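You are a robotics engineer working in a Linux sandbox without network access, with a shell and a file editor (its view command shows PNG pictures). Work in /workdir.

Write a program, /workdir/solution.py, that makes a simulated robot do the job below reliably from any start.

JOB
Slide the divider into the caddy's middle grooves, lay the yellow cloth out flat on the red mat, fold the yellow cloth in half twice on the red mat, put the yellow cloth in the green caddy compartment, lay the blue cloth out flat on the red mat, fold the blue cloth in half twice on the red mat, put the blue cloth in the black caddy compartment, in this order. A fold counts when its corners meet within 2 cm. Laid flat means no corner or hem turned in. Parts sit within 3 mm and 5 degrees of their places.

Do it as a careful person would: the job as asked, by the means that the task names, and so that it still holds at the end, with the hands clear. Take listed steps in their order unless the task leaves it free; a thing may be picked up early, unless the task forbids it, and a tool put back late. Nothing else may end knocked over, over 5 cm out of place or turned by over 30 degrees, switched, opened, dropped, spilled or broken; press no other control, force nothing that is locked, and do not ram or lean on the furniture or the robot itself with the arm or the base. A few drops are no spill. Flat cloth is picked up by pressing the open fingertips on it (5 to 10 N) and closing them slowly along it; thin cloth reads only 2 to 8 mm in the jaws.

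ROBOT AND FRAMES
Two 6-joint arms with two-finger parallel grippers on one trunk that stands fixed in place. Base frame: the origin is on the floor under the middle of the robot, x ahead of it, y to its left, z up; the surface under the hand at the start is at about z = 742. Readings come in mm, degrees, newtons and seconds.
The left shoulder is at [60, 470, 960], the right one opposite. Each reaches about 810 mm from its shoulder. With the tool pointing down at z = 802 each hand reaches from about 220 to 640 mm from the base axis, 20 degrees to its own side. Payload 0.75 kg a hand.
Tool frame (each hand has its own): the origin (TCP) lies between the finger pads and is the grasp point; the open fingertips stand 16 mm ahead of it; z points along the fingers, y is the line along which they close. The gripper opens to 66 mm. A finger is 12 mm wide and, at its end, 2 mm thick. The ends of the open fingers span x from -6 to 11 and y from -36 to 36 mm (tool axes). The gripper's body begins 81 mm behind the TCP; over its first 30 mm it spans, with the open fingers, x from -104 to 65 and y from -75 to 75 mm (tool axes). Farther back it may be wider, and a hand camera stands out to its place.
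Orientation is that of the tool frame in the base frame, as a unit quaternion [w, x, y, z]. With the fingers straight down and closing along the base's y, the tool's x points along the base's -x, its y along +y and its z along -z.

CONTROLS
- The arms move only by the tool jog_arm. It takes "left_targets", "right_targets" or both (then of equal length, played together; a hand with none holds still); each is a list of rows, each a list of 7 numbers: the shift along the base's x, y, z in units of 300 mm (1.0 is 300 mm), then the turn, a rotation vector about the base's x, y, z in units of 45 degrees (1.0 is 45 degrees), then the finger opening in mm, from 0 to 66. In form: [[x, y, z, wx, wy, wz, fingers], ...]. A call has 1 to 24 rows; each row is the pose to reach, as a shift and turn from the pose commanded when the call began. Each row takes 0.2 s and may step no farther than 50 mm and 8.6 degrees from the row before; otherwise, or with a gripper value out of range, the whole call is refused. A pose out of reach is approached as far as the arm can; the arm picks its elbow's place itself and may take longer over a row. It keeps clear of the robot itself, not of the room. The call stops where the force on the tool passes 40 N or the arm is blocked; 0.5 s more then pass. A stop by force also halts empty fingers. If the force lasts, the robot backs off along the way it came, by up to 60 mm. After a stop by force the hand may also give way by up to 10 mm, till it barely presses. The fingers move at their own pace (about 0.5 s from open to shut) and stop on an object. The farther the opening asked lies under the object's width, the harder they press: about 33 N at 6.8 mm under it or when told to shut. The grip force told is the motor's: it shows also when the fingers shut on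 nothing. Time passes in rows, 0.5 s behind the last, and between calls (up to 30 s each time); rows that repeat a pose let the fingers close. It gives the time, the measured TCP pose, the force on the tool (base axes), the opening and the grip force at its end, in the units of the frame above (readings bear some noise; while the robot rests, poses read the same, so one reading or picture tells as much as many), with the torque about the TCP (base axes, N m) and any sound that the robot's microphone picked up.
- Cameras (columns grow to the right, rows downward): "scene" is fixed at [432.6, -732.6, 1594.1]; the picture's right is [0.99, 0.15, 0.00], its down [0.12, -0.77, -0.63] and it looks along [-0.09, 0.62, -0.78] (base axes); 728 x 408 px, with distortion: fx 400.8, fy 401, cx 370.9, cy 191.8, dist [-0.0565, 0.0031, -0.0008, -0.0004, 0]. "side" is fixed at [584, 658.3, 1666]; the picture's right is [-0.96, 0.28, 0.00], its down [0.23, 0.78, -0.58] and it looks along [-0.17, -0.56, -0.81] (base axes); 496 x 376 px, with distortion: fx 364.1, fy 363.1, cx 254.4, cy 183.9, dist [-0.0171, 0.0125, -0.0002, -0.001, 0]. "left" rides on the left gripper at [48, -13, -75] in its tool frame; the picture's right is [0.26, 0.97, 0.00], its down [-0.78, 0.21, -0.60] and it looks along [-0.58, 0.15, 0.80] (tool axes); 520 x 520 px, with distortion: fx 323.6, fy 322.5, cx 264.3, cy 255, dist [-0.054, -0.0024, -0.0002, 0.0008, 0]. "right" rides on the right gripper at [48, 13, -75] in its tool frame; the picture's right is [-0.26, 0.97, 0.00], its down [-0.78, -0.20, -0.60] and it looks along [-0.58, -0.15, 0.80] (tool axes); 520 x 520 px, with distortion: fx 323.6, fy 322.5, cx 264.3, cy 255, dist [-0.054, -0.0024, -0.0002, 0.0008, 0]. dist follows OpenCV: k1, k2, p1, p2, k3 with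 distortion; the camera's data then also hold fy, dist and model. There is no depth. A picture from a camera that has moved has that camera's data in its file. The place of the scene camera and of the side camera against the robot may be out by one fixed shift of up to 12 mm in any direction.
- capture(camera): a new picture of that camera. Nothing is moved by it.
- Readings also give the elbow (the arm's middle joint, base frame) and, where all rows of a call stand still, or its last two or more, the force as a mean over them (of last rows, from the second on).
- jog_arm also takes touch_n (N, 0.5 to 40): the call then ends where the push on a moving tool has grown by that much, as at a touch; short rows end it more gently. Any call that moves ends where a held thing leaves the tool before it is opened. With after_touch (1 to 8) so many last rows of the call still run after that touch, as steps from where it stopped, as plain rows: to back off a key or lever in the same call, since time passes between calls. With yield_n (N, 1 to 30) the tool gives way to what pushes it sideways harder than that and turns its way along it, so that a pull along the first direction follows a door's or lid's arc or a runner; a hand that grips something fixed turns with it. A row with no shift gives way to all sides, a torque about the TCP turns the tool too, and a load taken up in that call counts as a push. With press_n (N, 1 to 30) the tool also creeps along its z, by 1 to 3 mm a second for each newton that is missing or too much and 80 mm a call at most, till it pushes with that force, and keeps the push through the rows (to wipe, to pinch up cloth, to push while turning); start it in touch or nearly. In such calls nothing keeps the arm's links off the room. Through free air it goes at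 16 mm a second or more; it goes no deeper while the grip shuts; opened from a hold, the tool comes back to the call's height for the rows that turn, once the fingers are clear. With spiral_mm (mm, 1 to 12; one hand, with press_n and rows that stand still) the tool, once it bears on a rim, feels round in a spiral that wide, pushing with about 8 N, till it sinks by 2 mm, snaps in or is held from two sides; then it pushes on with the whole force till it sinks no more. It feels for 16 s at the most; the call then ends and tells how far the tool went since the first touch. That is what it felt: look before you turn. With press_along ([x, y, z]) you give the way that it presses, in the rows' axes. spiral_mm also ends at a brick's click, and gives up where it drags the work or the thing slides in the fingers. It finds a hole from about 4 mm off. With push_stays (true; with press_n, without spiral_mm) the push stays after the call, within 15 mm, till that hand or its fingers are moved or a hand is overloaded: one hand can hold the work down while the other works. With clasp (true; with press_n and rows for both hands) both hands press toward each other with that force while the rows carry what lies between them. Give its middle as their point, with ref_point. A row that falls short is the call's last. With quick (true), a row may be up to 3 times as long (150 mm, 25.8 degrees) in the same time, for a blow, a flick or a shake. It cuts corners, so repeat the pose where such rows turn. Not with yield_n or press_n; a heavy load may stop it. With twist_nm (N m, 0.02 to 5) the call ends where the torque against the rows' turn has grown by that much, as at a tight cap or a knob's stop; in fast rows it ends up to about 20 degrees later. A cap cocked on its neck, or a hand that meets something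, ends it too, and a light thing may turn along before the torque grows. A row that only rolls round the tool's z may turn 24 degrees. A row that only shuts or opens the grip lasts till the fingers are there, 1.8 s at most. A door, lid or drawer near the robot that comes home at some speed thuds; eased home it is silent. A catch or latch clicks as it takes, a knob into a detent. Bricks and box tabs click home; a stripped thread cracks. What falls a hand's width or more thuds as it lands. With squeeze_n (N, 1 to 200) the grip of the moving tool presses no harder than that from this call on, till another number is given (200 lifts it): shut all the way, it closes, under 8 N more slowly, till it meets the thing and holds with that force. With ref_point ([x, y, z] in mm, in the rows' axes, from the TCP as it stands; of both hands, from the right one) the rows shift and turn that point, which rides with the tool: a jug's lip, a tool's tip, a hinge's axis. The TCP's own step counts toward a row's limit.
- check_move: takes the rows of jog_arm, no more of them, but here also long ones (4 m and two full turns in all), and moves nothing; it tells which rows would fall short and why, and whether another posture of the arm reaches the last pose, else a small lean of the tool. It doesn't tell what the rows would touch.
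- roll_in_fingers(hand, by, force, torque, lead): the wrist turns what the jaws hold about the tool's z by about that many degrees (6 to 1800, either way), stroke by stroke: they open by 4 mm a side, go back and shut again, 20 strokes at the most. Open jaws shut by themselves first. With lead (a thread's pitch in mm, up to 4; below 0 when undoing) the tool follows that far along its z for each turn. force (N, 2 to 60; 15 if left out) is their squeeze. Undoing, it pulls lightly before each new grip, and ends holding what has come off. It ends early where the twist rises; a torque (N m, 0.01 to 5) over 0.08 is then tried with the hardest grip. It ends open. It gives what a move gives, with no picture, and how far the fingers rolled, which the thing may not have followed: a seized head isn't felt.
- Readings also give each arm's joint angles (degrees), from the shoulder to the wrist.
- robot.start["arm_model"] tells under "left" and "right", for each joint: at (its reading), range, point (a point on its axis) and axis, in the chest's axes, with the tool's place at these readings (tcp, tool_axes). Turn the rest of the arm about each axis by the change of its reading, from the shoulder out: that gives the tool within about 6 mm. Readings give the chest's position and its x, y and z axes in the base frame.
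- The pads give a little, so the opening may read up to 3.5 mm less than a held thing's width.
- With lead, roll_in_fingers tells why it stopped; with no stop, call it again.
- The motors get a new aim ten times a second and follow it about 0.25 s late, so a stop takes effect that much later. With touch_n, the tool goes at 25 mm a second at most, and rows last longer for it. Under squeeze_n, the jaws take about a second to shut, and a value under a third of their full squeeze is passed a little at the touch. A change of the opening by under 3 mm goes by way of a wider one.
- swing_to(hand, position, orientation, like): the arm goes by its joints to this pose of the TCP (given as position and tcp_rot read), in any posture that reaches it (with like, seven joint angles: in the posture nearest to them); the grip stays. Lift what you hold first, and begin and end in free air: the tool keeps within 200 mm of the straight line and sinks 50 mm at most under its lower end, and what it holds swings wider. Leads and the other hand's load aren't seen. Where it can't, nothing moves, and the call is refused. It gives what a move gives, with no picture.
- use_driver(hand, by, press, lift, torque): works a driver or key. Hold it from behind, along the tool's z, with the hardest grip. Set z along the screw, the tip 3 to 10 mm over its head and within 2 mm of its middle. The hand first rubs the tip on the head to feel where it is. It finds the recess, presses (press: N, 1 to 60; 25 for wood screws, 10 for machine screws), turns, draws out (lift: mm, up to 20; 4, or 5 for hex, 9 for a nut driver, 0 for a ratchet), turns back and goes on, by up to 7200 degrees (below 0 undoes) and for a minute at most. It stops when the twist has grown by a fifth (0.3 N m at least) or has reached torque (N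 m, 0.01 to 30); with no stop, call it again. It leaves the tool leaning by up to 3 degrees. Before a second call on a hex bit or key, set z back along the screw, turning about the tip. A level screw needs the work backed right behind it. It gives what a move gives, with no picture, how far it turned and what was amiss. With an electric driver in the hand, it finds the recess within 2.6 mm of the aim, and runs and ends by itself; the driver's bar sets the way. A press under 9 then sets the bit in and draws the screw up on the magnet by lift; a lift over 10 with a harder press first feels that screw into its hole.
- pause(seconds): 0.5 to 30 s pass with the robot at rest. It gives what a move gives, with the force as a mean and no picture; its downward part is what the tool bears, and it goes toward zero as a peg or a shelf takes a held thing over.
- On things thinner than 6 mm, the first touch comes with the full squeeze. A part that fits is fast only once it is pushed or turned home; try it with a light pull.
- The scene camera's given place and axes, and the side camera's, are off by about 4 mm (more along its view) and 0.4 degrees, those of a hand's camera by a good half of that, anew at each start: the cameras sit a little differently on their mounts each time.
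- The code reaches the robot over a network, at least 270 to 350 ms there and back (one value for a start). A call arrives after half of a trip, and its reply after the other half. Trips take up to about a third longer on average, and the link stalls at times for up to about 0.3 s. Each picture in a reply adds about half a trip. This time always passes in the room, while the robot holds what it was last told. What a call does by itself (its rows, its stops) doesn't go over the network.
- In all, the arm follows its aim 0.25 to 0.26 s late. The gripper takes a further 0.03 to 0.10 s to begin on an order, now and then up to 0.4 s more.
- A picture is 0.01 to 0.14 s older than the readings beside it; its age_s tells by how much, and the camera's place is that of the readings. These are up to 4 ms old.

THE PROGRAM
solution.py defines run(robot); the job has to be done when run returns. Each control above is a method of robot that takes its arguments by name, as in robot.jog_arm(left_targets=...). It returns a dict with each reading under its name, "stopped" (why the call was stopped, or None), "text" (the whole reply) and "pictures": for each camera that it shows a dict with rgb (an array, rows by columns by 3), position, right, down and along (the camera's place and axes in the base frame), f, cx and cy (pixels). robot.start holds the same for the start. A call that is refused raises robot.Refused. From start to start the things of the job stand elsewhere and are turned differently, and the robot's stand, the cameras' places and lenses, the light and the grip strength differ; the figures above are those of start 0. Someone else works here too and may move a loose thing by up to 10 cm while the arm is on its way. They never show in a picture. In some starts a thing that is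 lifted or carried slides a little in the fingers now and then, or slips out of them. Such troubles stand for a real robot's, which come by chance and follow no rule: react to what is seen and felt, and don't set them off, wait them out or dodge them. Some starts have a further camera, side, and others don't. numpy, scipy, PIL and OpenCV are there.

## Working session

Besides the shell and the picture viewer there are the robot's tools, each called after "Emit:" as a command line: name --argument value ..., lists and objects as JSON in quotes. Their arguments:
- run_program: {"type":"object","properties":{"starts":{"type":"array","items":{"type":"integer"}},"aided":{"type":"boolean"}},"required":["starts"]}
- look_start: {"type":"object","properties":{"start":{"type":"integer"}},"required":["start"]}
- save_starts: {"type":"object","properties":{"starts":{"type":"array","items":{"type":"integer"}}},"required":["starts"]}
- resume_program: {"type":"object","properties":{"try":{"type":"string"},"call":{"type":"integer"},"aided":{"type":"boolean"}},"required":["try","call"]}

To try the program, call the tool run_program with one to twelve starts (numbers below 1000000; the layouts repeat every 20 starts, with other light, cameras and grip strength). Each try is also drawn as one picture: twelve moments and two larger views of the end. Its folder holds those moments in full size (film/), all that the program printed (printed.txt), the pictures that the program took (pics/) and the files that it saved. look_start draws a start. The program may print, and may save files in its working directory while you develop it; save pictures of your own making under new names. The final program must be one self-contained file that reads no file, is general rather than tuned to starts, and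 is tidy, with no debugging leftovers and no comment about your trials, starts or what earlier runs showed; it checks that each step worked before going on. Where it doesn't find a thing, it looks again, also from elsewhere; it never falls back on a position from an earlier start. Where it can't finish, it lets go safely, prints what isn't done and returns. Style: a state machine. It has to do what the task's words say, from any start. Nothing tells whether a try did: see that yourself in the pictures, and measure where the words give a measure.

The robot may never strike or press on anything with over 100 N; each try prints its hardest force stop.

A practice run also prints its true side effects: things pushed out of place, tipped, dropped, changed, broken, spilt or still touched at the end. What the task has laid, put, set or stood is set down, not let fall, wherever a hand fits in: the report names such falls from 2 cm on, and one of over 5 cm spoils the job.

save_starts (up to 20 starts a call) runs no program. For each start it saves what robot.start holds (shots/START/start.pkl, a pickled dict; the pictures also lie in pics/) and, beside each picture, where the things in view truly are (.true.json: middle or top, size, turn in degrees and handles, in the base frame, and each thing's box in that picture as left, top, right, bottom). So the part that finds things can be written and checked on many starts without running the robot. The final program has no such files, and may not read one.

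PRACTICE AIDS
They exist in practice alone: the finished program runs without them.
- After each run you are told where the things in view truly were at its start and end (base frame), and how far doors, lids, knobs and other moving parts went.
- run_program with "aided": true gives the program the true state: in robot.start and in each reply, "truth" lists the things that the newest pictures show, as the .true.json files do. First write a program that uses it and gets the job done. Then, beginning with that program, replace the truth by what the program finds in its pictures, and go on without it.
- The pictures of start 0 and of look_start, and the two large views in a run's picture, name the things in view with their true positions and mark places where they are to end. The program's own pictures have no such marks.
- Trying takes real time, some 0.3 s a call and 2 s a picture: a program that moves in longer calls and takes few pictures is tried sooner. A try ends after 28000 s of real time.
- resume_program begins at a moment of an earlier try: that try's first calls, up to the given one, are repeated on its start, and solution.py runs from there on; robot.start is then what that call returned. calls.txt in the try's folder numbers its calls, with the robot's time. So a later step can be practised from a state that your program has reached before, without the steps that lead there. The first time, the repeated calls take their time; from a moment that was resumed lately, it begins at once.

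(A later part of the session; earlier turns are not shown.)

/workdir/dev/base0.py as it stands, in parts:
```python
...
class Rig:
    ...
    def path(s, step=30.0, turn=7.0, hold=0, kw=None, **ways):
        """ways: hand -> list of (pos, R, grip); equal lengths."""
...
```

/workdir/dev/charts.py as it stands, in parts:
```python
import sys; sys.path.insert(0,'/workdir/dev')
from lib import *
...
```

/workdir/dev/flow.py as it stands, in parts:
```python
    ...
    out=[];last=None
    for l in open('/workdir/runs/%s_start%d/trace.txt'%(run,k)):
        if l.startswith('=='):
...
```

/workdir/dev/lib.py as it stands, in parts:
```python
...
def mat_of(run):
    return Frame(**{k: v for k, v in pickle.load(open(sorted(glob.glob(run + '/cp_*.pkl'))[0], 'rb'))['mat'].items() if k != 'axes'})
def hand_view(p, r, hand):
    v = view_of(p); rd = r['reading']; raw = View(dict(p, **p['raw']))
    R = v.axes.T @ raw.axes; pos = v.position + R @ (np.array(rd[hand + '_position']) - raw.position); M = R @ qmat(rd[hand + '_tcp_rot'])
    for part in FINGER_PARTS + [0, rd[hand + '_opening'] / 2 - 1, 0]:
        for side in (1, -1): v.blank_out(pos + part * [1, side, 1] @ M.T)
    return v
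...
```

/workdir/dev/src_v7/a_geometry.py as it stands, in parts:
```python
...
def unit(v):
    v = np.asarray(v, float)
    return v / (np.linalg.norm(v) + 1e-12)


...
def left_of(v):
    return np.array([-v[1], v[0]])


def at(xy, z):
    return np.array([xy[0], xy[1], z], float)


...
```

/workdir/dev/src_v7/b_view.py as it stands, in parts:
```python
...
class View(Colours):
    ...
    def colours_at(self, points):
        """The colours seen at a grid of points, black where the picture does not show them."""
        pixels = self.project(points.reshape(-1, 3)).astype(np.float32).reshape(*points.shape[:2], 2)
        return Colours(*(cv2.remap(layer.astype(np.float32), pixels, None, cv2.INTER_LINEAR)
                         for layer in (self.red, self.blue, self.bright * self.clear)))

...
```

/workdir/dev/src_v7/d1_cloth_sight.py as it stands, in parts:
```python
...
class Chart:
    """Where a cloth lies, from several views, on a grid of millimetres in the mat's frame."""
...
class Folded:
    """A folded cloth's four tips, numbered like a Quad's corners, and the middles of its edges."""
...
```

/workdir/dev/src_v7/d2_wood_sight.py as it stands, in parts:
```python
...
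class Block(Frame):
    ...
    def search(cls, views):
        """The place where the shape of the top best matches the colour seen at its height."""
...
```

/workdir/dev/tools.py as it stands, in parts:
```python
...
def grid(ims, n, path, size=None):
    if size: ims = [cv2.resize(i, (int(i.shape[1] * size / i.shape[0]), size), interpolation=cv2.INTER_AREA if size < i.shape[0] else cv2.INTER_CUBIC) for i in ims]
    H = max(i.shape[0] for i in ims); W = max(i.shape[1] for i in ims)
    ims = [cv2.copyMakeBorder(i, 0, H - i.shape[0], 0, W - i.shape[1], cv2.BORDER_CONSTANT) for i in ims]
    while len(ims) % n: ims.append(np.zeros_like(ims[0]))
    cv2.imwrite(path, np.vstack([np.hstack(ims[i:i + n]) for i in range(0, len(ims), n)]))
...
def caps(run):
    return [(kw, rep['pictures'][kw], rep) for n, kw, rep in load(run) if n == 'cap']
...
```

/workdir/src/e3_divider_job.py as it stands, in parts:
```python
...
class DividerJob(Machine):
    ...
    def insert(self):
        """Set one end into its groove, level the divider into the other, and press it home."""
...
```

View /workdir/pics/o.png

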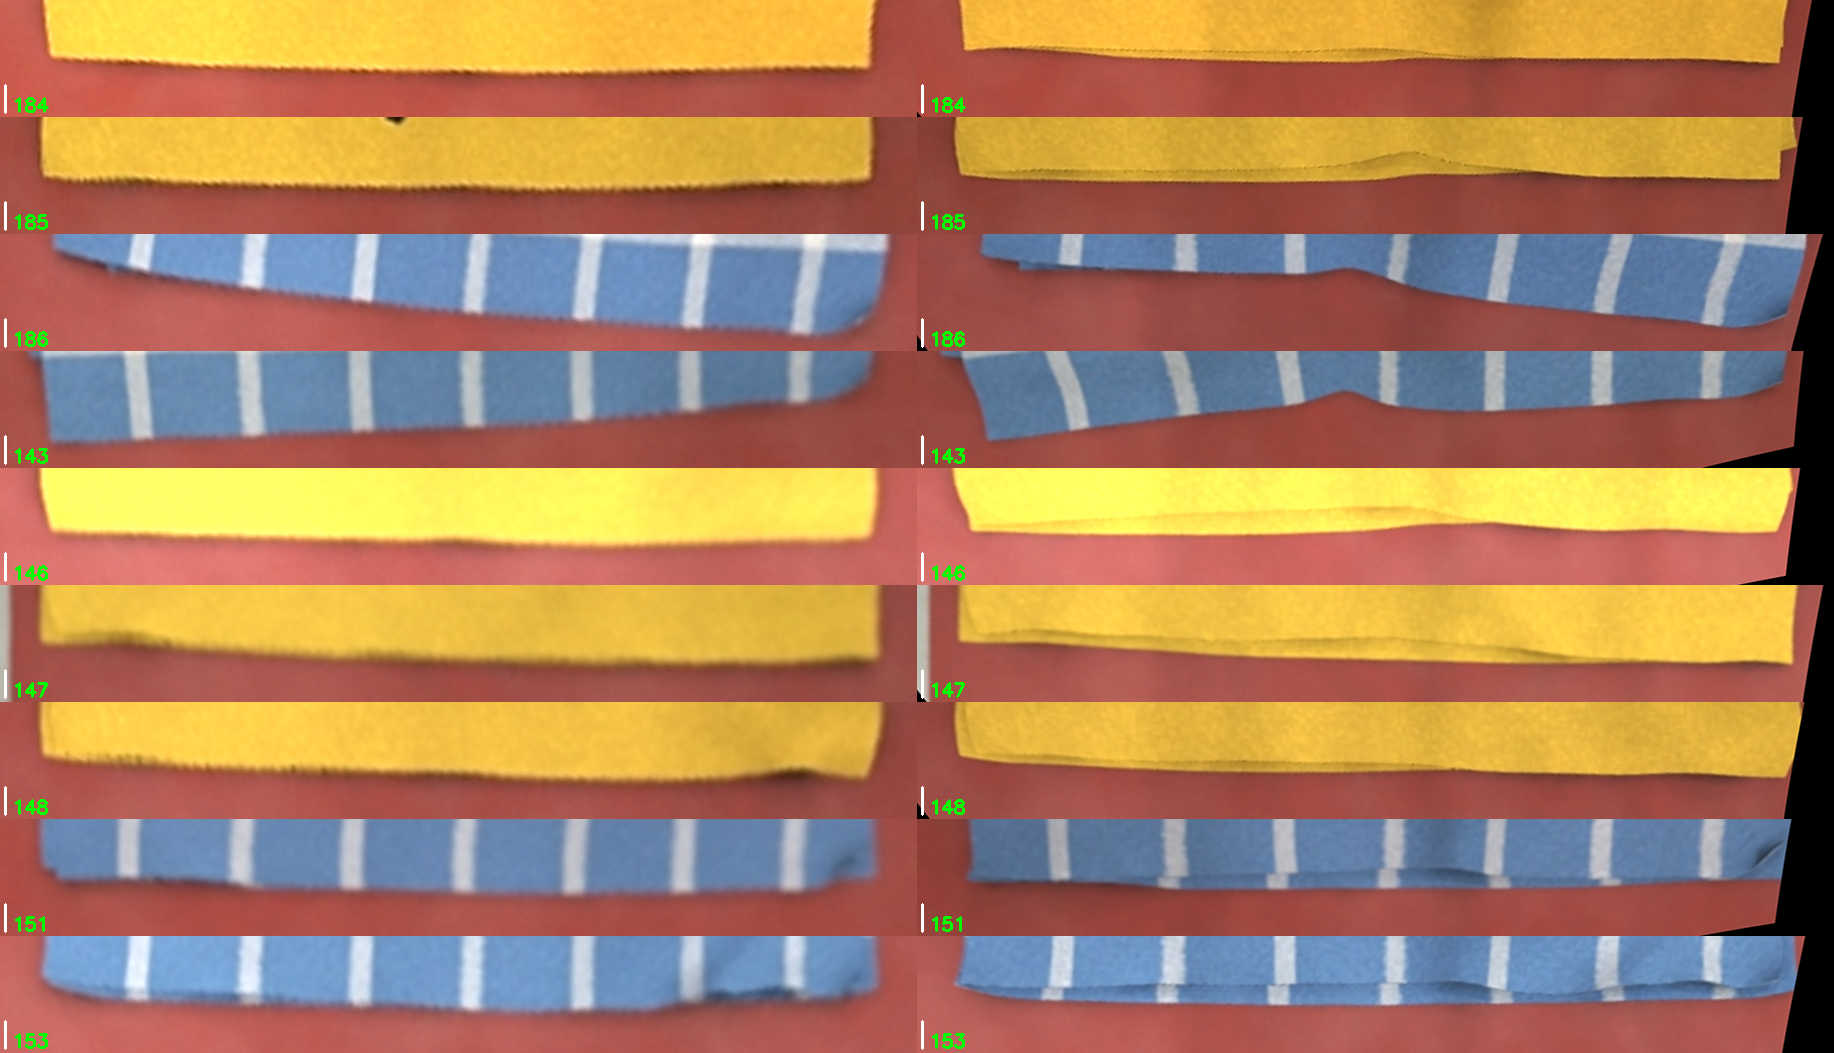

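```bash
cd /workdir/dev; cat show.py | head -30; rm -f ../pics/o.png; python3 - <<'E'
import sys; sys.path.insert(0,'/workdir/dev')
from charts import *
ims=[]
for run_no,ks in [('026',[184,185,186]),('023',[143,146,147,148,151,152,153,154])]:
  for k in ks:
    run='/workdir/runs/%s_start%d'%(run_no,k); C=caps(run)
    for c,p,r in C:
        if re.search(r'take_hem\d+ *$',r['tag']) and c=='right':
            im=p['rgb'][60:400,90:430,::-1].copy(); cv2.putText(im,'%d %s'%(k,r['tag'][:12]),(5,20),0,0.6,(0,255,0),2); ims.append(im)
print(len(ims)); grid(ims,6,'/workdir/pics/o.png')
E
python3 flow.py 026 "[181,183,188]" | sed 's/np.float64//g' | cut -c1-1300; sed -n 1,75p ../src/b_view.py
```

```text
import sys; sys.path.insert(0,'/workdir/dev')
from lib import *
def pics(run, pats, cams=None, half=330, centre=(450,20,880)):
    out=[]
    for k,p,r in caps(run):
        if any(re.search(t, r['tag']) for t in pats) and (cams is None or k in cams):
            im=p['rgb'][:,:,::-1].copy()
            if k in('scene','side'):
                u,v=proj(p,[centre])[0]; h=int(half*p['f']/np.linalg.norm(np.array(centre)-p['position']))
                im=cv2.getRectSubPix(im,(2*h,2*h),(float(u),float(v))); im=cv2.resize(im,(520,520),interpolation=cv2.INTER_CUBIC)
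            cv2.putText(im,'%s %s %s'%(run.split('start')[-1],k[:2],r['tag']),(5,28),0,0.95,(0,255,0),2)
            out.append(im)
    return out
import re
if __name__=='__main__':
    ims=[]
    for k in eval(sys.argv[2]):
        ims+=pics('/workdir/runs/%s_start%d'%(sys.argv[1],k),sys.argv[3].split(','),sys.argv[6].split(',') if len(sys.argv)>6 else None)
    grid(ims,int(sys.argv[4]),'/workdir/pics/o.png',int(sys.argv[5]))
15
181 D: find_mat1 find1 grasp1 carry1 insert1 check1 check1 Y: I1(25k [162 174 171 147] m50 r25) any1(([-99.0, 219.0], 0.8)) draw1 tail1((4.3, -0.0, 313)) draw2 tail2((2.0, -0.3, 336)) nb1 I2(53k [232 194 199 301] m37 r36) any2(([-28.0, 168.0], 0.6)) draw3 tail3((1.2, -0.2, 373)) nb2 I3(68k [308 258 262 238] m35 r31) sm1 I4(75k [285 263 298 259] m12 r10) unroll1 I5(87k [293 298 298 294] m8 r6@0) pull1 I6(87k [295 297 295 295] m7 r4@1) press_corner1((1, [5.0, 7.0, 3.0, 1.0])) CLOCK I7 t=407 real=1343
183 D: find_mat1 find1 grasp1 carry1 insert1 check1 check1 Y: I1(24k [157 172 162 143] m47 r24) any1(([-98.0, 220.0], 0.7)) draw1 tail1((0.9, -0.1, 296)) nb1 nb2 I2(72k [277 243 300 262] m14 r11) sm1 I3(75k [272 249 310 273] m18 r17) unroll1 I4(87k [295 297 298 293] m9 r6@1) pull1 I5(88k [298 300 296 296] m8 r5@2) unroll2 I6(87k [299 298 297 294] m6 r4@2) pull2 I7(88k [300 299 296 295] m7 r5@2) sm2 I8(78k [296 262 295 271] m10 r7) unroll3 CLOCK I9 t=407 real=1263
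188 D: find_mat1 find1 grasp1 carry1 insert1 check1 check1 B: I1(28k [172 156 117 191] m23 r30) any1(([73.0, 250.0], 0.6)) draw1 tail1((2.1, -0.4, 343)) nb1 I2(74k [323 258 242 270] m46 r41) sm1 I3(72k [278 264 306 232] m15 r13) unroll1 I4(86k [295 294 299 292] m14 r10@0) pull1 I5(87k [299 299 297 289] m17 r12@0) press_corner1((0, [17.0, 4.0, 3.0, 2.0])) I6(87k [299 299 297 289] m18 r13@0) press_corner2((0, [18.0, 4.0, 3.0, 2.0])) I7(87k [299 299 297 290] m20 r14@0) press_corner3((0, [20.0, 4.0, 4.0, 1.0])) I8(87k [299 299 296 290] m20 r14@0) pull2 I9(86k [296 302 296 285] m21 r16@0) unroll2 I10(86k [297 292 298 290] m16 r12@0) pull3 I11(87k [299 295 296 297] m15 r10@0) sm2 CLOCK I12 t=427 real=1210


# ---------------------------------------------------------------- pictures

def disc(radius):
    return cv2.getStructuringElement(cv2.MORPH_ELLIPSE, (2 * radius + 1, 2 * radius + 1))


def morph(mask, operation, radius):
    return cv2.morphologyEx(mask.astype(np.uint8), operation, disc(radius)) > 0


def largest_part(mask):
    labels, count = ndimage.label(mask)
    return labels == 1 + np.bincount(labels.ravel())[1:].argmax() if count else mask


class Colours:
    """Log ratios of red and of blue to green, and the brightness."""

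    def __init__(self, red, blue, bright):
        self.red, self.blue, self.bright = red, blue, bright

    def is_mat(self):
        return (self.red > 0.42) & (self.blue > -0.26) & (self.blue < 0.2) & (self.bright > 38)

    def is_table(self):
        return (np.abs(self.red) < 0.16) & (np.abs(self.blue) < 0.14) & (self.bright > 72)

    def is_yellow(self):
        return (self.blue < -0.8) & (self.red < 0.55) & (self.red > 0.05) & (self.bright > 35)

    def is_blue(self):
        return (self.blue > 0.13) & (self.red < -0.08) & (self.bright > 34)

    def is_green(self):
        return (self.red < -0.17) & (self.blue < -0.1) & (self.bright > 35)

    def is_brown(self, low, high):
        """Whether the hue lies in a range, on a scale from red at 0 to yellow at 1."""
        red, blue = np.exp(self.red), np.exp(self.blue)
        hue = (1 - blue) / np.maximum(red - blue, 1e-3)
        return (hue > low) & (hue < high) & (self.red - self.blue > 0.3) & (self.bright > 30)


class View(Colours):
    """A picture, its camera's pose, and its colours freed of the camera's cast."""

    MAT_TINT = np.array([0.70, -0.04])

    def __init__(self, picture, cast=None):
        self.rgb = np.asarray(picture["rgb"]).astype(np.float32)
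        self.height, self.width = self.rgb.shape[:2]
        self.position = np.array(picture["position"], float)
        axes = np.array([picture["right"], picture["down"], picture["along"]], float)
        self.axes = Rotation.from_matrix(axes).as_matrix()
        self.focal = np.array([picture["f"], picture.get("fy", picture["f"])], float)
        self.centre = np.array([picture["cx"], picture["cy"]], float)
        self.dist = np.array(picture.get("dist", np.zeros(5)), float)
        smooth = cv2.GaussianBlur(self.rgb, (0, 0), 0.8) + 2.0
        tint = np.log(smooth[..., [0, 2]] / smooth[..., [1]])
        mat = (tint[..., 0] > 0.48) & (np.abs(tint[..., 1] + 0.12) < 0.22) & (smooth[..., 0] > 60)
        self.cast = np.median(tint[mat], axis=0) - self.MAT_TINT if cast is None and mat.sum() > 3000 else cast
        tint -= (0.03, -0.08) if self.cast is None else self.cast
        super().__init__(tint[..., 0], tint[..., 1], smooth.max(axis=2))
        self.clear = np.pad(np.ones((self.height - 6, self.width - 6), np.uint8), 3)

    def project(self, points):
        local = (np.atleast_2d(points) - self.position) @ self.axes.T
        depth = np.maximum(local[:, 2], 1.0)
        x, y = local[:, 0] / depth, local[:, 1] / depth
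        k1, k2, p1, p2, k3 = self.dist
        r2 = np.minimum(x * x + y * y, 3.0)
        radial = 1 + r2 * (k1 + r2 * (k2 + r2 * k3))
        u = x * radial + 2 * p1 * x * y + p2 * (r2 + 2 * x * x)
```

View /workdir/pics/o.png

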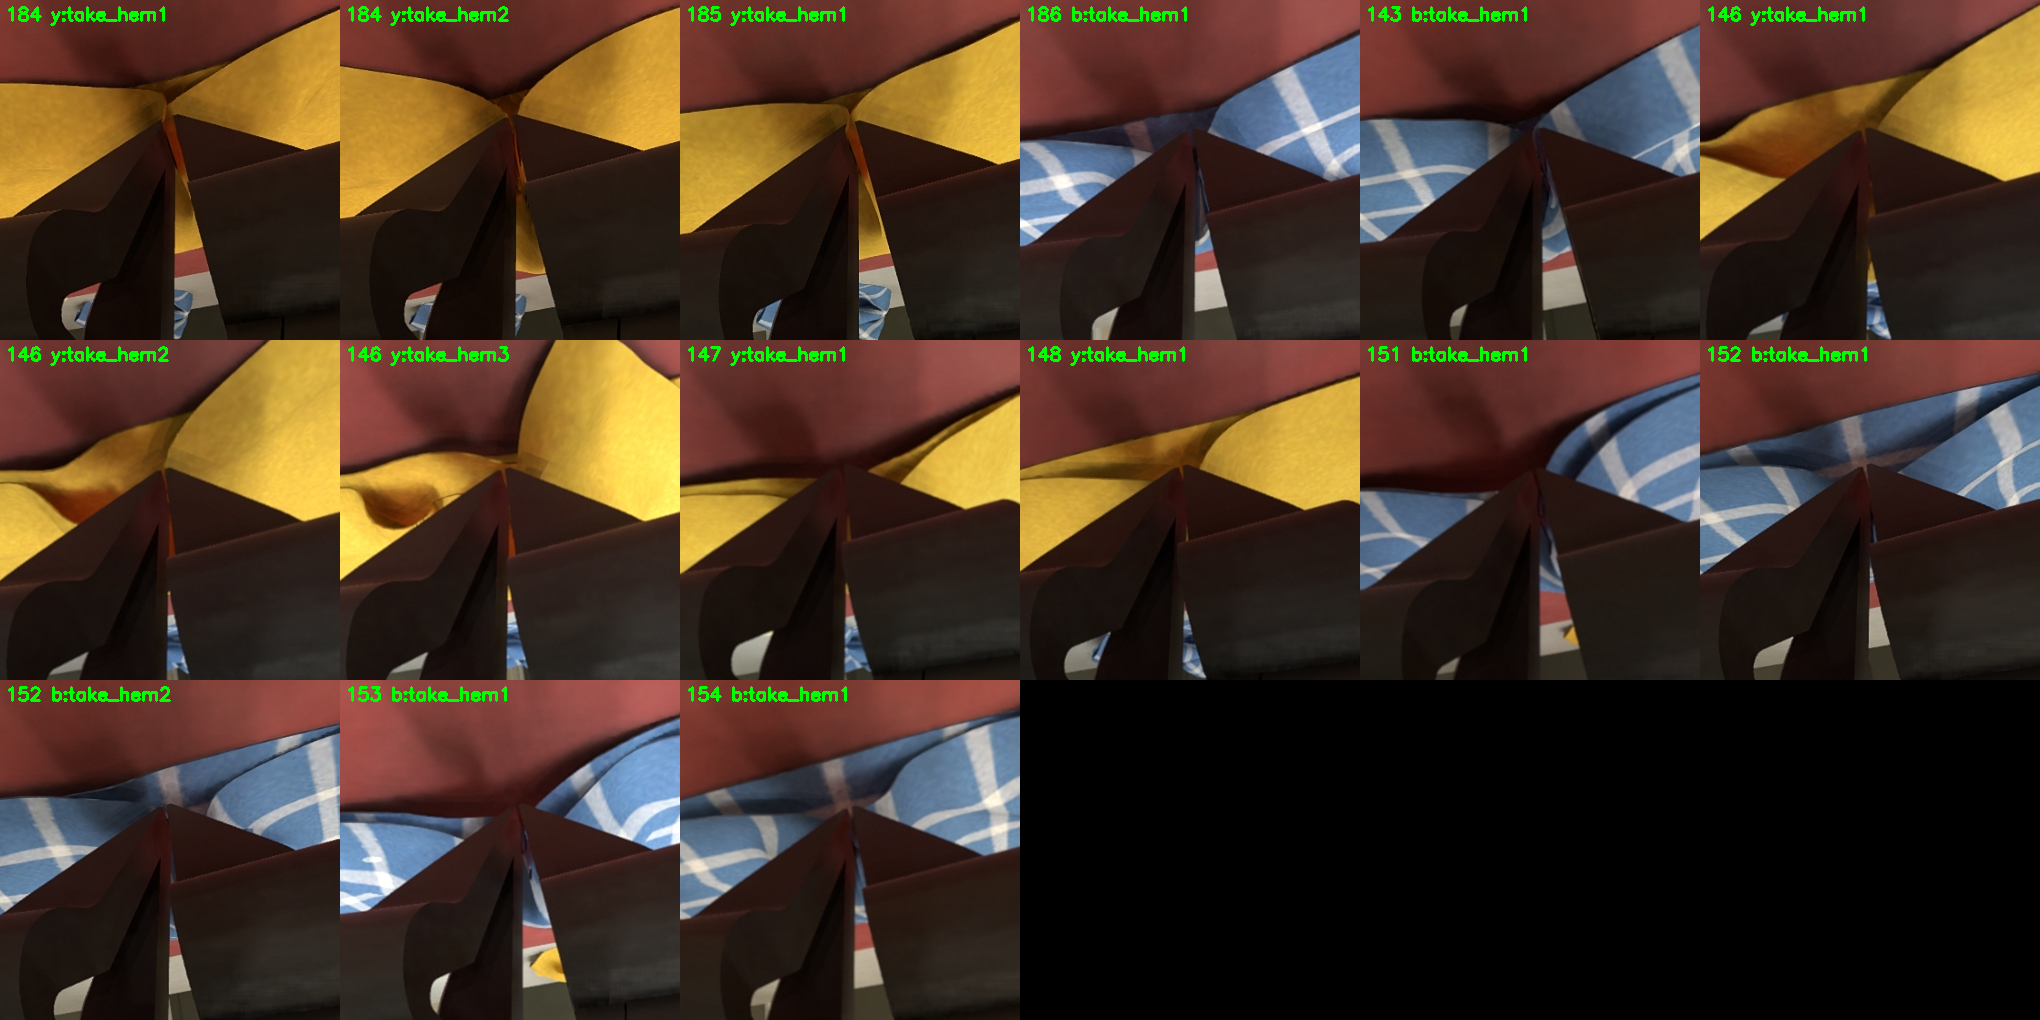

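```bash
cd /workdir/dev; sed -n 75,125p ../src/b_view.py; cat charts.py | head -40; python3 - <<'E'
import sys; sys.path.insert(0,'/workdir/dev')
from charts import *
for run_no,ks in [('026',[184,185,186]),('023',[143,146,147,148,151,152,153,154])]:
  for k in ks:
    run='/workdir/runs/%s_start%d'%(run_no,k); C=caps(run); mat=mat_of(run)
    for i,(c,p,r) in enumerate(C):
        if re.search(r'take_hem\d+ *$',r['tag']) and c=='right':
            st=r['tag'][0]; col='yellow' if st=='y' else 'blue'
            j=max(j for j in range(i) if 'look' in C[j][2]['tag'] and 'take_hem' in C[j][2]['tag'])
            j0=max(j for j in range(i) if 'check_once' in C[j][2]['tag'] and C[j][0]=='left')
            vs=[hand_view(C[q][1],C[q][2],C[q][0]) for q in (j0,j0+1,j)]
            f=Folded(Chart(mat,col,vs)); hem=f.middles[1]; inw=unit(f.middles[3]-hem)
            v=hand_view(p,r,c); out=[]
            for d in (-4,2,5,8,12,16,20,24,28):
                pts=np.array([at(hem+d*inw+s*left_of(inw),743) for s in range(-10,11,2)])
                s=v.colours_at(pts[None]); out.append('%d:%.1f/%.1f/%.0f'%(d,np.median(s.red),np.median(s.blue),np.median(s.bright)))
            print(k,r['tag'][:12],'z',round(r['reading']['right_position'][2]),' '.join(out))
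E
```

```text
        u = x * radial + 2 * p1 * x * y + p2 * (r2 + 2 * x * x)
        v = y * radial + p1 * (r2 + 2 * y * y) + 2 * p2 * x * y
        pixels = np.c_[u, v] * self.focal + self.centre
        pixels[(local[:, 2] < 1.0) | (r2 >= 3.0)] = -1e4
        return pixels

    def local_rays(self, pixels):
        matrix = np.array([[self.focal[0], 0, self.centre[0]], [0, self.focal[1], self.centre[1]], [0, 0, 1]])
        flat = cv2.undistortPoints(np.asarray(pixels, float).reshape(-1, 1, 2), matrix, self.dist).reshape(-1, 2)
        return np.c_[flat, np.ones(len(flat))]

    def on_plane(self, pixels, z):
        rays = self.local_rays(pixels) @ self.axes
        reach = (z - self.position[2]) / np.minimum(rays[:, 2], -1e-3)
        return self.position[:2] + rays[:, :2] * reach[:, None]

    def inside(self, pixels, margin=0):
        return ((pixels >= margin) & (pixels <= [self.width - 1 - margin, self.height - 1 - margin])).all(axis=-1)

    def sample(self, image, pixels):
        pixels = np.asarray(pixels, float)
        return ndimage.map_coordinates(image, [pixels[..., 1], pixels[..., 0]], order=1, mode="nearest")

    def correct(self, shift, turned, pivot):
        """Move the camera with a rigid motion about a pivot."""
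        self.position = pivot + shift + turned @ (self.position - pivot)
        self.axes = self.axes @ turned.T

    def colours_at(self, points):
        """The colours seen at a grid of points, black where the picture does not show them."""
        pixels = self.project(points.reshape(-1, 3)).astype(np.float32).reshape(*points.shape[:2], 2)
        return Colours(*(cv2.remap(layer.astype(np.float32), pixels, None, cv2.INTER_LINEAR)
                         for layer in (self.red, self.blue, self.bright * self.clear)))

    def blank_out(self, points):
        """Disregard the part of the picture that a convex body with these corners covers."""
        local = (points - self.position) @ self.axes.T
        pixels = local[:, :2] / np.maximum(local[:, 2:], 3) * self.focal + self.centre
        cv2.fillConvexPoly(self.clear, cv2.convexHull(np.clip(pixels, -3000, 3000).astype(np.int32)), 0)

    def edge_offsets(self, pixels, outward):
        """How far outward from these pixels, to a fraction, one colour gives way to another."""
        steps = np.arange(-3.5, 3.6, 0.5)
        line = pixels[:, None] + steps[None, :, None] * outward[:, None]
        colours = np.stack([self.sample(self.rgb[..., k], line) for k in range(3)], axis=-1)
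        inner = colours[:, :2].mean(axis=1, keepdims=True)
        change = colours[:, -2:].mean(axis=1, keepdims=True) - inner
        share = ((colours - inner) * change).sum(axis=-1) / np.maximum((change ** 2).sum(axis=-1), 100)
        return steps[-1] + 0.25 - 0.5 * np.clip(share, 0, 1).sum(axis=1)

    def sharpness_at(self, points):
import sys; sys.path.insert(0,'/workdir/dev')
from lib import *
import re
def pinches(run, state):
    """fingertip pairs where the hands came down in that state"""
    out=[]; lines=[l for l in open(run+'/trace.txt') if (' '+state+' ') in l and 'pinch' in l]
    for l in lines[1:2]:
        for m in re.finditer(r'\| (\w) tip\[([^\]]*)\] aim\S*.*? yaw(-?\d+).*? o([\d.]+)', l):
            tip=np.array(m.group(2).split(),float)[:2]; d=toward(float(m.group(3))+90)*float(m.group(4))/2
            out+= [tip+d, tip-d]
    ops=re.findall(r' o([\d.]+) g(\d+)', lines[-1]) if lines else []
    return out, ' '.join('%s/%s'%o for o in ops)
def chart_img(run, state, crop=(60,560,0,500), scale=0.62, sub='see', marks_from=None):
    vs=[view_of(p) for k,p,r in caps(run) if r['tag'].startswith(state+' ') and re.search(sub, r['tag'])]
    if not vs: return None
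    ch=Chart(mat_of(run),'yellow' if state[0]=='y' else 'blue',vs); marks,ops=pinches(run,marks_from or state)
    im=draw_chart(ch,vs,1.0,marks)
    im=im[crop[0]:crop[1], im.shape[1]-crop[3]:im.shape[1]-crop[2]].copy()
    cv2.putText(im,'%s %s %d %s'%(run.split('start')[-1],state[2:].replace('take_','')[:4]+state[-1],ch.area//1000,ops),(5,26),0,0.9,(255,255,255),2)
    return cv2.resize(im,None,fx=scale,fy=scale,interpolation=cv2.INTER_AREA)
def states(run): return [l.split()[1] for l in open(run+'/trace.txt') if l.startswith('==')]
if __name__=='__main__':
    ims=[]
    for k in eval(sys.argv[2]):
        run='/workdir/runs/%s_start%d'%(sys.argv[1],k)
        for st in states(run):
            if any(re.search(t,st) for t in sys.argv[3].split(',')):
                im=chart_img(run,st,scale=float(sys.argv[5]) if len(sys.argv)>5 else 0.62)
                if im is not None: ims.append(im)
    grid(ims,int(sys.argv[4]),'/workdir/pics/o.png')
184 y:take_hem1  z 785 -4:0.8/-0.1/76 2:0.6/-0.7/53 5:0.5/-1.4/86 8:0.5/-1.7/82 12:0.4/-1.6/84 16:0.4/-1.3/103 20:0.4/-1.2/93 24:0.6/-0.7/0 28:0.6/-0.5/0
184 y:take_hem2  z 785 -4:0.8/-0.2/78 2:0.7/-0.5/49 5:0.4/-1.0/95 8:0.5/-1.4/98 12:0.4/-1.5/89 16:0.4/-1.3/84 20:0.5/-0.7/0 24:0.6/-0.3/0 28:0.6/-0.3/0
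185 y:take_hem1  z 772 -4:0.8/-0.2/70 2:0.8/-0.2/49 5:0.7/-0.3/53 8:0.4/-1.3/82 12:0.4/-1.3/94 16:0.4/-1.3/92 20:0.4/-1.4/0 24:0.5/-1.0/0 28:0.6/-0.6/0
186 b:take_hem1  z 778 -4:0.7/-0.1/96 2:0.7/-0.1/77 5:0.7/-0.0/54 8:0.1/0.3/50 12:0.1/0.3/0 16:0.1/0.3/0 20:0.4/0.2/0 24:0.6/-0.1/0 28:0.6/-0.1/0
143 b:take_hem1  z 776 -4:0.8/-0.1/65 2:0.9/-0.1/49 5:1.0/-0.1/37 8:1.0/-0.1/28 12:1.1/-0.1/26 16:0.4/0.1/0 20:0.1/0.3/0 24:0.1/0.1/0 28:0.4/0.0/0
146 y:take_hem1  z 778 -4:0.8/-0.1/74 2:0.5/-1.0/116 5:0.5/-1.1/139 8:0.4/-1.1/143 12:0.4/-1.1/126 16:0.5/-1.3/109 20:0.6/-1.3/0 24:0.6/-1.1/0 28:0.6/-0.4/0
146 y:take_hem2  z 779 -4:0.7/-0.1/83 2:0.5/-1.0/95 5:0.5/-1.2/125 8:0.5/-1.3/125 12:0.5/-1.3/124 16:0.5/-1.2/126 20:0.5/-1.1/63 24:0.4/-1.1/0 28:0.5/-0.8/0
146 y:take_hem3  z 782 -4:0.7/-0.1/90 2:0.8/-0.2/68 5:0.8/-0.1/58 8:0.9/-0.1/51 12:0.9/-0.2/53 16:0.7/-1.0/65 20:0.5/-1.1/60 24:0.5/-1.2/0 28:0.6/-0.8/0
147 y:take_hem1  z 780 -4:0.8/-0.1/93 2:0.8/-0.1/89 5:0.7/-0.1/73 8:0.8/-0.1/59 12:1.1/-0.2/40 16:0.8/-0.2/0 20:0.7/-0.2/0 24:0.7/-0.2/0 28:0.8/-0.2/0
148 y:take_hem1  z 773 -4:0.8/-0.1/78 2:0.4/-1.0/126 5:0.4/-1.1/147 8:0.4/-1.2/145 12:0.5/-1.3/109 16:0.6/-1.5/94 20:0.6/-1.5/0 24:0.6/-0.7/0 28:0.6/-0.3/0
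151 b:take_hem1  z 780 -4:0.7/-0.0/91 2:0.7/-0.0/80 5:0.8/-0.1/63 8:0.9/-0.1/57 12:1.1/-0.2/44 16:1.2/-0.2/33 20:1.3/-0.1/0 24:0.8/-0.2/0 28:0.6/-0.2/0
152 b:take_hem1  z 777 -4:0.7/-0.1/83 2:-0.0/0.2/65 5:-0.2/0.3/79 8:-0.1/0.3/83 12:-0.1/0.3/93 16:-0.1/0.3/91 20:-0.1/0.3/70 24:0.2/0.1/57 28:0.2/0.1/0
152 b:take_hem2  z 771 -4:0.7/-0.1/91 2:-0.1/0.2/107 5:-0.1/0.3/105 8:-0.1/0.3/96 12:-0.1/0.3/80 16:-0.2/0.3/0 20:0.2/0.1/0 24:0.4/-0.0/0 28:0.5/-0.0/0
153 b:take_hem1  z 782 -4:0.7/-0.1/118 2:0.7/-0.1/117 5:0.7/-0.0/115 8:0.7/-0.0/106 12:0.8/-0.1/83 16:0.9/-0.1/64 20:1.0/-0.1/59 24:1.1/-0.1/0 28:0.9/-0.1/0
154 b:take_hem1  z 776 -4:0.7/-0.1/87 2:0.3/0.1/50 5:-0.1/0.3/67 8:-0.1/0.3/67 12:-0.1/0.3/65 16:-0.0/0.3/59 20:-0.0/0.3/49 24:0.2/0.2/0 28:0.3/0.1/0
```

```bash
cd /workdir/runs/026_start183; grep -E "calibrated|corners|== y:(inspect|pull|unroll)" trace.txt | cut -c1-170 | tail -24; cd /workdir/runs; for k in 180 184 185 186 187 189 190; do grep calibrated 026_start$k/trace.txt | cut -c1-30 | tr '\n' ' '; grep -B1 -E "inspect.* -> (fold_once|press_corner)" 026_start$k/trace.txt | grep corners | head -1; done
```

```text
calibrated [395.9  12.6] [-1.5  0.1 -0.1  4.1 -0.6 -3.8 -4.7 11.8 -0.3 -1.2  0.8 -0.9 -0.  -0.1 -0. ] [-0.7 -0.1  0.3  1.8  1.4  1.   1.7 11.5 -0.2 -3.3 -2.4  2.5  0.  -0
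   corners [[266.0, 424.0], [275.0, 267.0], [438.0, 212.0], [398.0, 369.0]] free 0.96
== y:inspect1 -> take_any t=95 real=173 24k [157 172 162 143] m47 r24 
   corners [[341.0, 157.0], [362.0, -120.0], [603.0, -148.0], [602.0, 152.0]] free 0.99
== y:inspect2 -> smooth t=250 real=828 72k [277 243 300 262] m14 r11 
   corners [[272.0, 146.0], [254.0, -126.0], [491.0, -200.0], [542.0, 106.0]] free 0.98
== y:inspect3 -> unroll t=290 real=966 75k [272 249 310 273] m18 r17 
== y:unroll1 -> inspect t=304 real=999  
   corners [[350.0, 148.0], [291.0, -141.0], [582.0, -200.0], [638.0, 92.0]] free 0.94
== y:inspect4 -> pull t=308 real=1013 87k [295 297 298 293] m9 r6@1 
== y:pull1 -> inspect t=322 real=1037  
   corners [[333.0, 153.0], [268.0, -138.0], [561.0, -200.0], [622.0, 90.0]] free 0.96
== y:inspect5 -> unroll t=325 real=1051 88k [298 300 296 296] m8 r5@2 
== y:unroll2 -> inspect t=339 real=1076  
   corners [[353.0, 158.0], [279.0, -131.0], [569.0, -201.0], [638.0, 87.0]] free 0.96
== y:inspect6 -> pull t=342 real=1090 87k [299 298 297 294] m6 r4@2 
== y:pull2 -> inspect t=356 real=1113  
   corners [[343.0, 162.0], [267.0, -127.0], [557.0, -200.0], [628.0, 88.0]] free 0.96
== y:inspect7 -> smooth t=359 real=1127 88k [300 299 296 295] m7 r5@2 
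   corners [[270.0, 156.0], [261.0, -140.0], [522.0, -154.0], [540.0, 140.0]] free 1.00
== y:inspect8 -> unroll t=394 real=1223 78k [296 262 295 271] m10 r7 
== y:unroll3 -> inspect t=407 real=1263  
== y:inspect9 -> give_up t=407 real=1263  
calibrated [454.5  47.3] [-0.2    corners [[328.0, 166.0], [324.0, -124.0], [617.0, -147.0], [625.0, 155.0]] free 1.00
calibrated [452.4  42.6] [ 0.5    corners [[319.0, 173.0], [301.0, -124.0], [598.0, -138.0], [615.0, 158.0]] free 1.00
calibrated [406.7 -15.6] [  0.    corners [[302.0, 152.0], [282.0, -146.0], [582.0, -164.0], [598.0, 131.0]] free 1.00
calibrated [398.8  -5.6] [ -0.    corners [[308.0, 143.0], [307.0, -153.0], [604.0, -150.0], [603.0, 147.0]] free 0.95
calibrated [409.6   1. ] [-0.1    corners [[297.0, 136.0], [305.0, -160.0], [601.0, -156.0], [595.0, 140.0]] free 1.00
calibrated [390.6  -6.4] [ -0.    corners [[280.0, 156.0], [271.0, -142.0], [569.0, -151.0], [577.0, 146.0]] free 1.00
calibrated [402.4  -4.3] [-0.8    corners [[298.0, 147.0], [295.0, -151.0], [591.0, -158.0], [596.0, 139.0]] free 1.00
```

```bash
cd /workdir; cp -r src dev/src_v8; cat dev/t17.py dev/fake_states.py | head -90; cat src/a_geometry.py | sed -n 1,83p
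```

```text
import sys; sys.path.insert(0,'/workdir/dev')
from lib import *
import re
# t17.py RUN "[starts]": the worst corner in the inspections before and after press_corner
ims=[]
for k in eval(sys.argv[2]):
    run='/workdir/runs/%s_start%d'%(sys.argv[1],k); C=caps(run)
    S=[l.split()[1] for l in open(run+'/trace.txt') if l.startswith('==')]
    idx=[i for i,s in enumerate(S) if 'press_corner' in s]
    if not idx: continue
    sts=[S[idx[0]-1],S[min(idx[-1]+1,len(S)-1)] if any(r['tag'].startswith(S[min(idx[-1]+1,len(S)-1)]+' ') for c,p,r in C) else S[idx[-1]-1]]
    for st in sts:
        top=[(c,p,r) for c,p,r in C if r['tag'].startswith(st+' ') and c in HANDS]
        if not top: continue
        ch=Chart(mat_of(run),'yellow' if st[0]=='y' else 'blue',[any_view(*e) for e in top]); q=Quad(ch); tip=q.corners[q.missing.argmax()]
        tip=tip+15*unit(ch.middle-tip)
        for c,p,r in top:
            v=view_of(p); g=np.stack(np.meshgrid(np.arange(40,-40,-0.25),np.arange(40,-40,-0.25),indexing='ij'),-1)+tip
            px=v.project(np.c_[g.reshape(-1,2),np.full(g.size//2,744)]).astype(np.float32).reshape(*g.shape[:2],2)
            im=cv2.remap(p['rgb'][:,:,::-1].copy(),px,None,cv2.INTER_CUBIC); im=(255*(im/255.)**0.8).astype(np.uint8)
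            cv2.line(im,(10,310),(90,310),(255,255,255),2); cv2.putText(im,'%d %s %s c%d'%(k,st[2:],c[0],q.missing.argmax()),(5,20),0,0.6,(0,255,0),2); ims.append(im)
grid(ims,4,'/workdir/pics/o.png',300)
import sys; sys.path.insert(0,'/workdir/dev')
import fake, os
for i in map(int, sys.argv[1:]):
    d='/tmp/fake_start%d'%i; os.makedirs(d,exist_ok=True); os.chdir(d)
    if os.path.exists('trace.txt'): os.remove('trace.txt')
    g={'__name__':'solution'}; exec(compile(open('/workdir/solution.py').read(),'/workdir/solution.py','exec'),g)
    np=g['np']; cv2=g['cv2']
    R=lambda x0,x1,y0,y1:[(x0,y0),(x1,y0),(x1,y1),(x0,y1)]
    once=R(-130,166,-40,108) if i%3 else R(-110,38,-148,148)
    once=R(-122,174,-68,80)
    shapes={'inspect1':R(-150,-20,250,380),'take_any1':R(-150,-20,250,380),'take_tail1':[(220,130),(-60,0),(-80,-80),(-70,-105),(10,-130)],'take_tail2':[(220,130),(-40,0),(-50,-100),(50,-110)],'take_tail3':[(220,-130),(-60,0),(-90,100),(10,130)][::-1],'take_neighbour1':[(-120,-160),(90,40),(-120,240)],
      'inspect2':R(-70,200,-145,145),'smooth1':R(-70,200,-145,145),'inspect3':R(-124,140,-148,148),'inspect4':R(-100,176,-148,148),'inspect5':[(-124,-148),(172,-148),(172,133),(157,148),(-124,148)],'inspect6':R(-124,172,-148,148),'fold_once1':R(-124,172,-148,148),'check_once1':once,'bare_hem1':once,'take_hem1':once,'fold_twice1':once,'check_twice1':R(-98,50,-99,49),'peel1':R(-98,50,-99,49),'stow1':R(-98,50,-99,49),'check_twice2':R(-98,50,-99,49),'inspect7':R(-124,172,-148,148),'fold_once2':R(-124,172,-148,148),'check_once2':once,'bare_hem2':once,'take_hem2':once,'fold_twice2':once,'check_stowed1':R(-190,-10,-495,-305),'fetch1':R(-190,-10,-495,-305)}
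    def init(c, mat, colour, views, z=0):
        c.mat = mat; m = np.zeros(c.HIGH - c.LOW, np.uint8); p=np.array(shapes.get(g['STATE'][0][2:],R(0,10,0,10)))+[400,0]-mat.origin-c.LOW
        cv2.fillPoly(m,[p[:,::-1].round().astype(np.int32)],1); c.mask=m>0; c.bare = ~c.mask; c.area = c.mask.sum(); c.middle=mat.world(np.argwhere(c.mask).mean(axis=0) + c.LOW)
    g['Chart'].__init__=init
    cov=g['Chart'].covers; g['Chart'].covers=lambda c,xy: cov(c,xy)&('take_hem' not in g['STATE'][0])
    def work(j): j.caddy=g['Caddy']([*j.mat.world([5,-405]),0,0,0]); j.green_side=-1; return True
    g['DividerJob'].work=work; g['ClothJob'].LIMITS['search']=1
    g['run'](fake.Fake(i)); print(); os.system('cut -c1-250 trace.txt | grep -E "%s"' % os.environ.get('G','==|Error'))
import math
import re

import cv2
import numpy as np
from scipy import ndimage, optimize
from scipy.spatial.transform import Rotation

HANDS = ("left", "right")
SIDE = {"left": 1.0, "right": -1.0}
OTHER = {"left": "right", "right": "left"}
UP = np.array([0.0, 0.0, 1.0])

TABLE_Z = 740.0
MAT_Z = 742.0
MAT_HALF = np.array([210.0, 200.0])
FINGERTIP = np.array([2.0, 0.0, 16.0])
OPEN = 66.0


# ---------------------------------------------------------------- geometry

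def unit(v):
    v = np.asarray(v, float)
    return v / (np.linalg.norm(v) + 1e-12)


def length(v):
    return float(np.linalg.norm(v))


def wrap(degrees, period=360.0):
    return (degrees + period / 2) % period - period / 2


def heading(v):
    return math.degrees(math.atan2(v[1], v[0]))


def toward(degrees):
    return np.array([math.cos(math.radians(degrees)), math.sin(math.radians(degrees))])


def left_of(v):
    return np.array([-v[1], v[0]])


def at(xy, z):
    return np.array([xy[0], xy[1], z], float)


def turn(vector):
    """Rotation matrix of a rotation vector in degrees."""
    return cv2.Rodrigues(np.radians(np.asarray(vector, float)))[0]


def turn_vector(matrix):
    return np.degrees(cv2.Rodrigues(np.ascontiguousarray(matrix))[0].ravel())


def tool(yaw=0.0, lean=0.0, lean_to=None):
    """Fingers down, the camera looking toward yaw, the fingertips leaning toward lean_to."""
    way = toward(yaw if lean_to is None else lean_to)
    return turn([lean * way[1], -lean * way[0], 0]) @ turn([0, 0, yaw]) @ np.diag([-1.0, 1.0, -1.0])


class Frame:
    """A place and a heading on the table."""

    def __init__(self, origin, yaw):
        self.origin = np.array(origin[:2], float)
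        self.yaw = float(yaw)
        self.axes = np.array([toward(yaw), toward(yaw + 90)])

    def world(self, local):
        return self.origin + np.asarray(local, float) @ self.axes

    def local(self, world):
        return (np.asarray(world, float)[..., :2] - self.origin) @ self.axes.T

    def points(self, local):
        local = np.atleast_2d(np.asarray(local, float))
        return np.c_[self.world(local[:, :2]), local[:, 2]]
```

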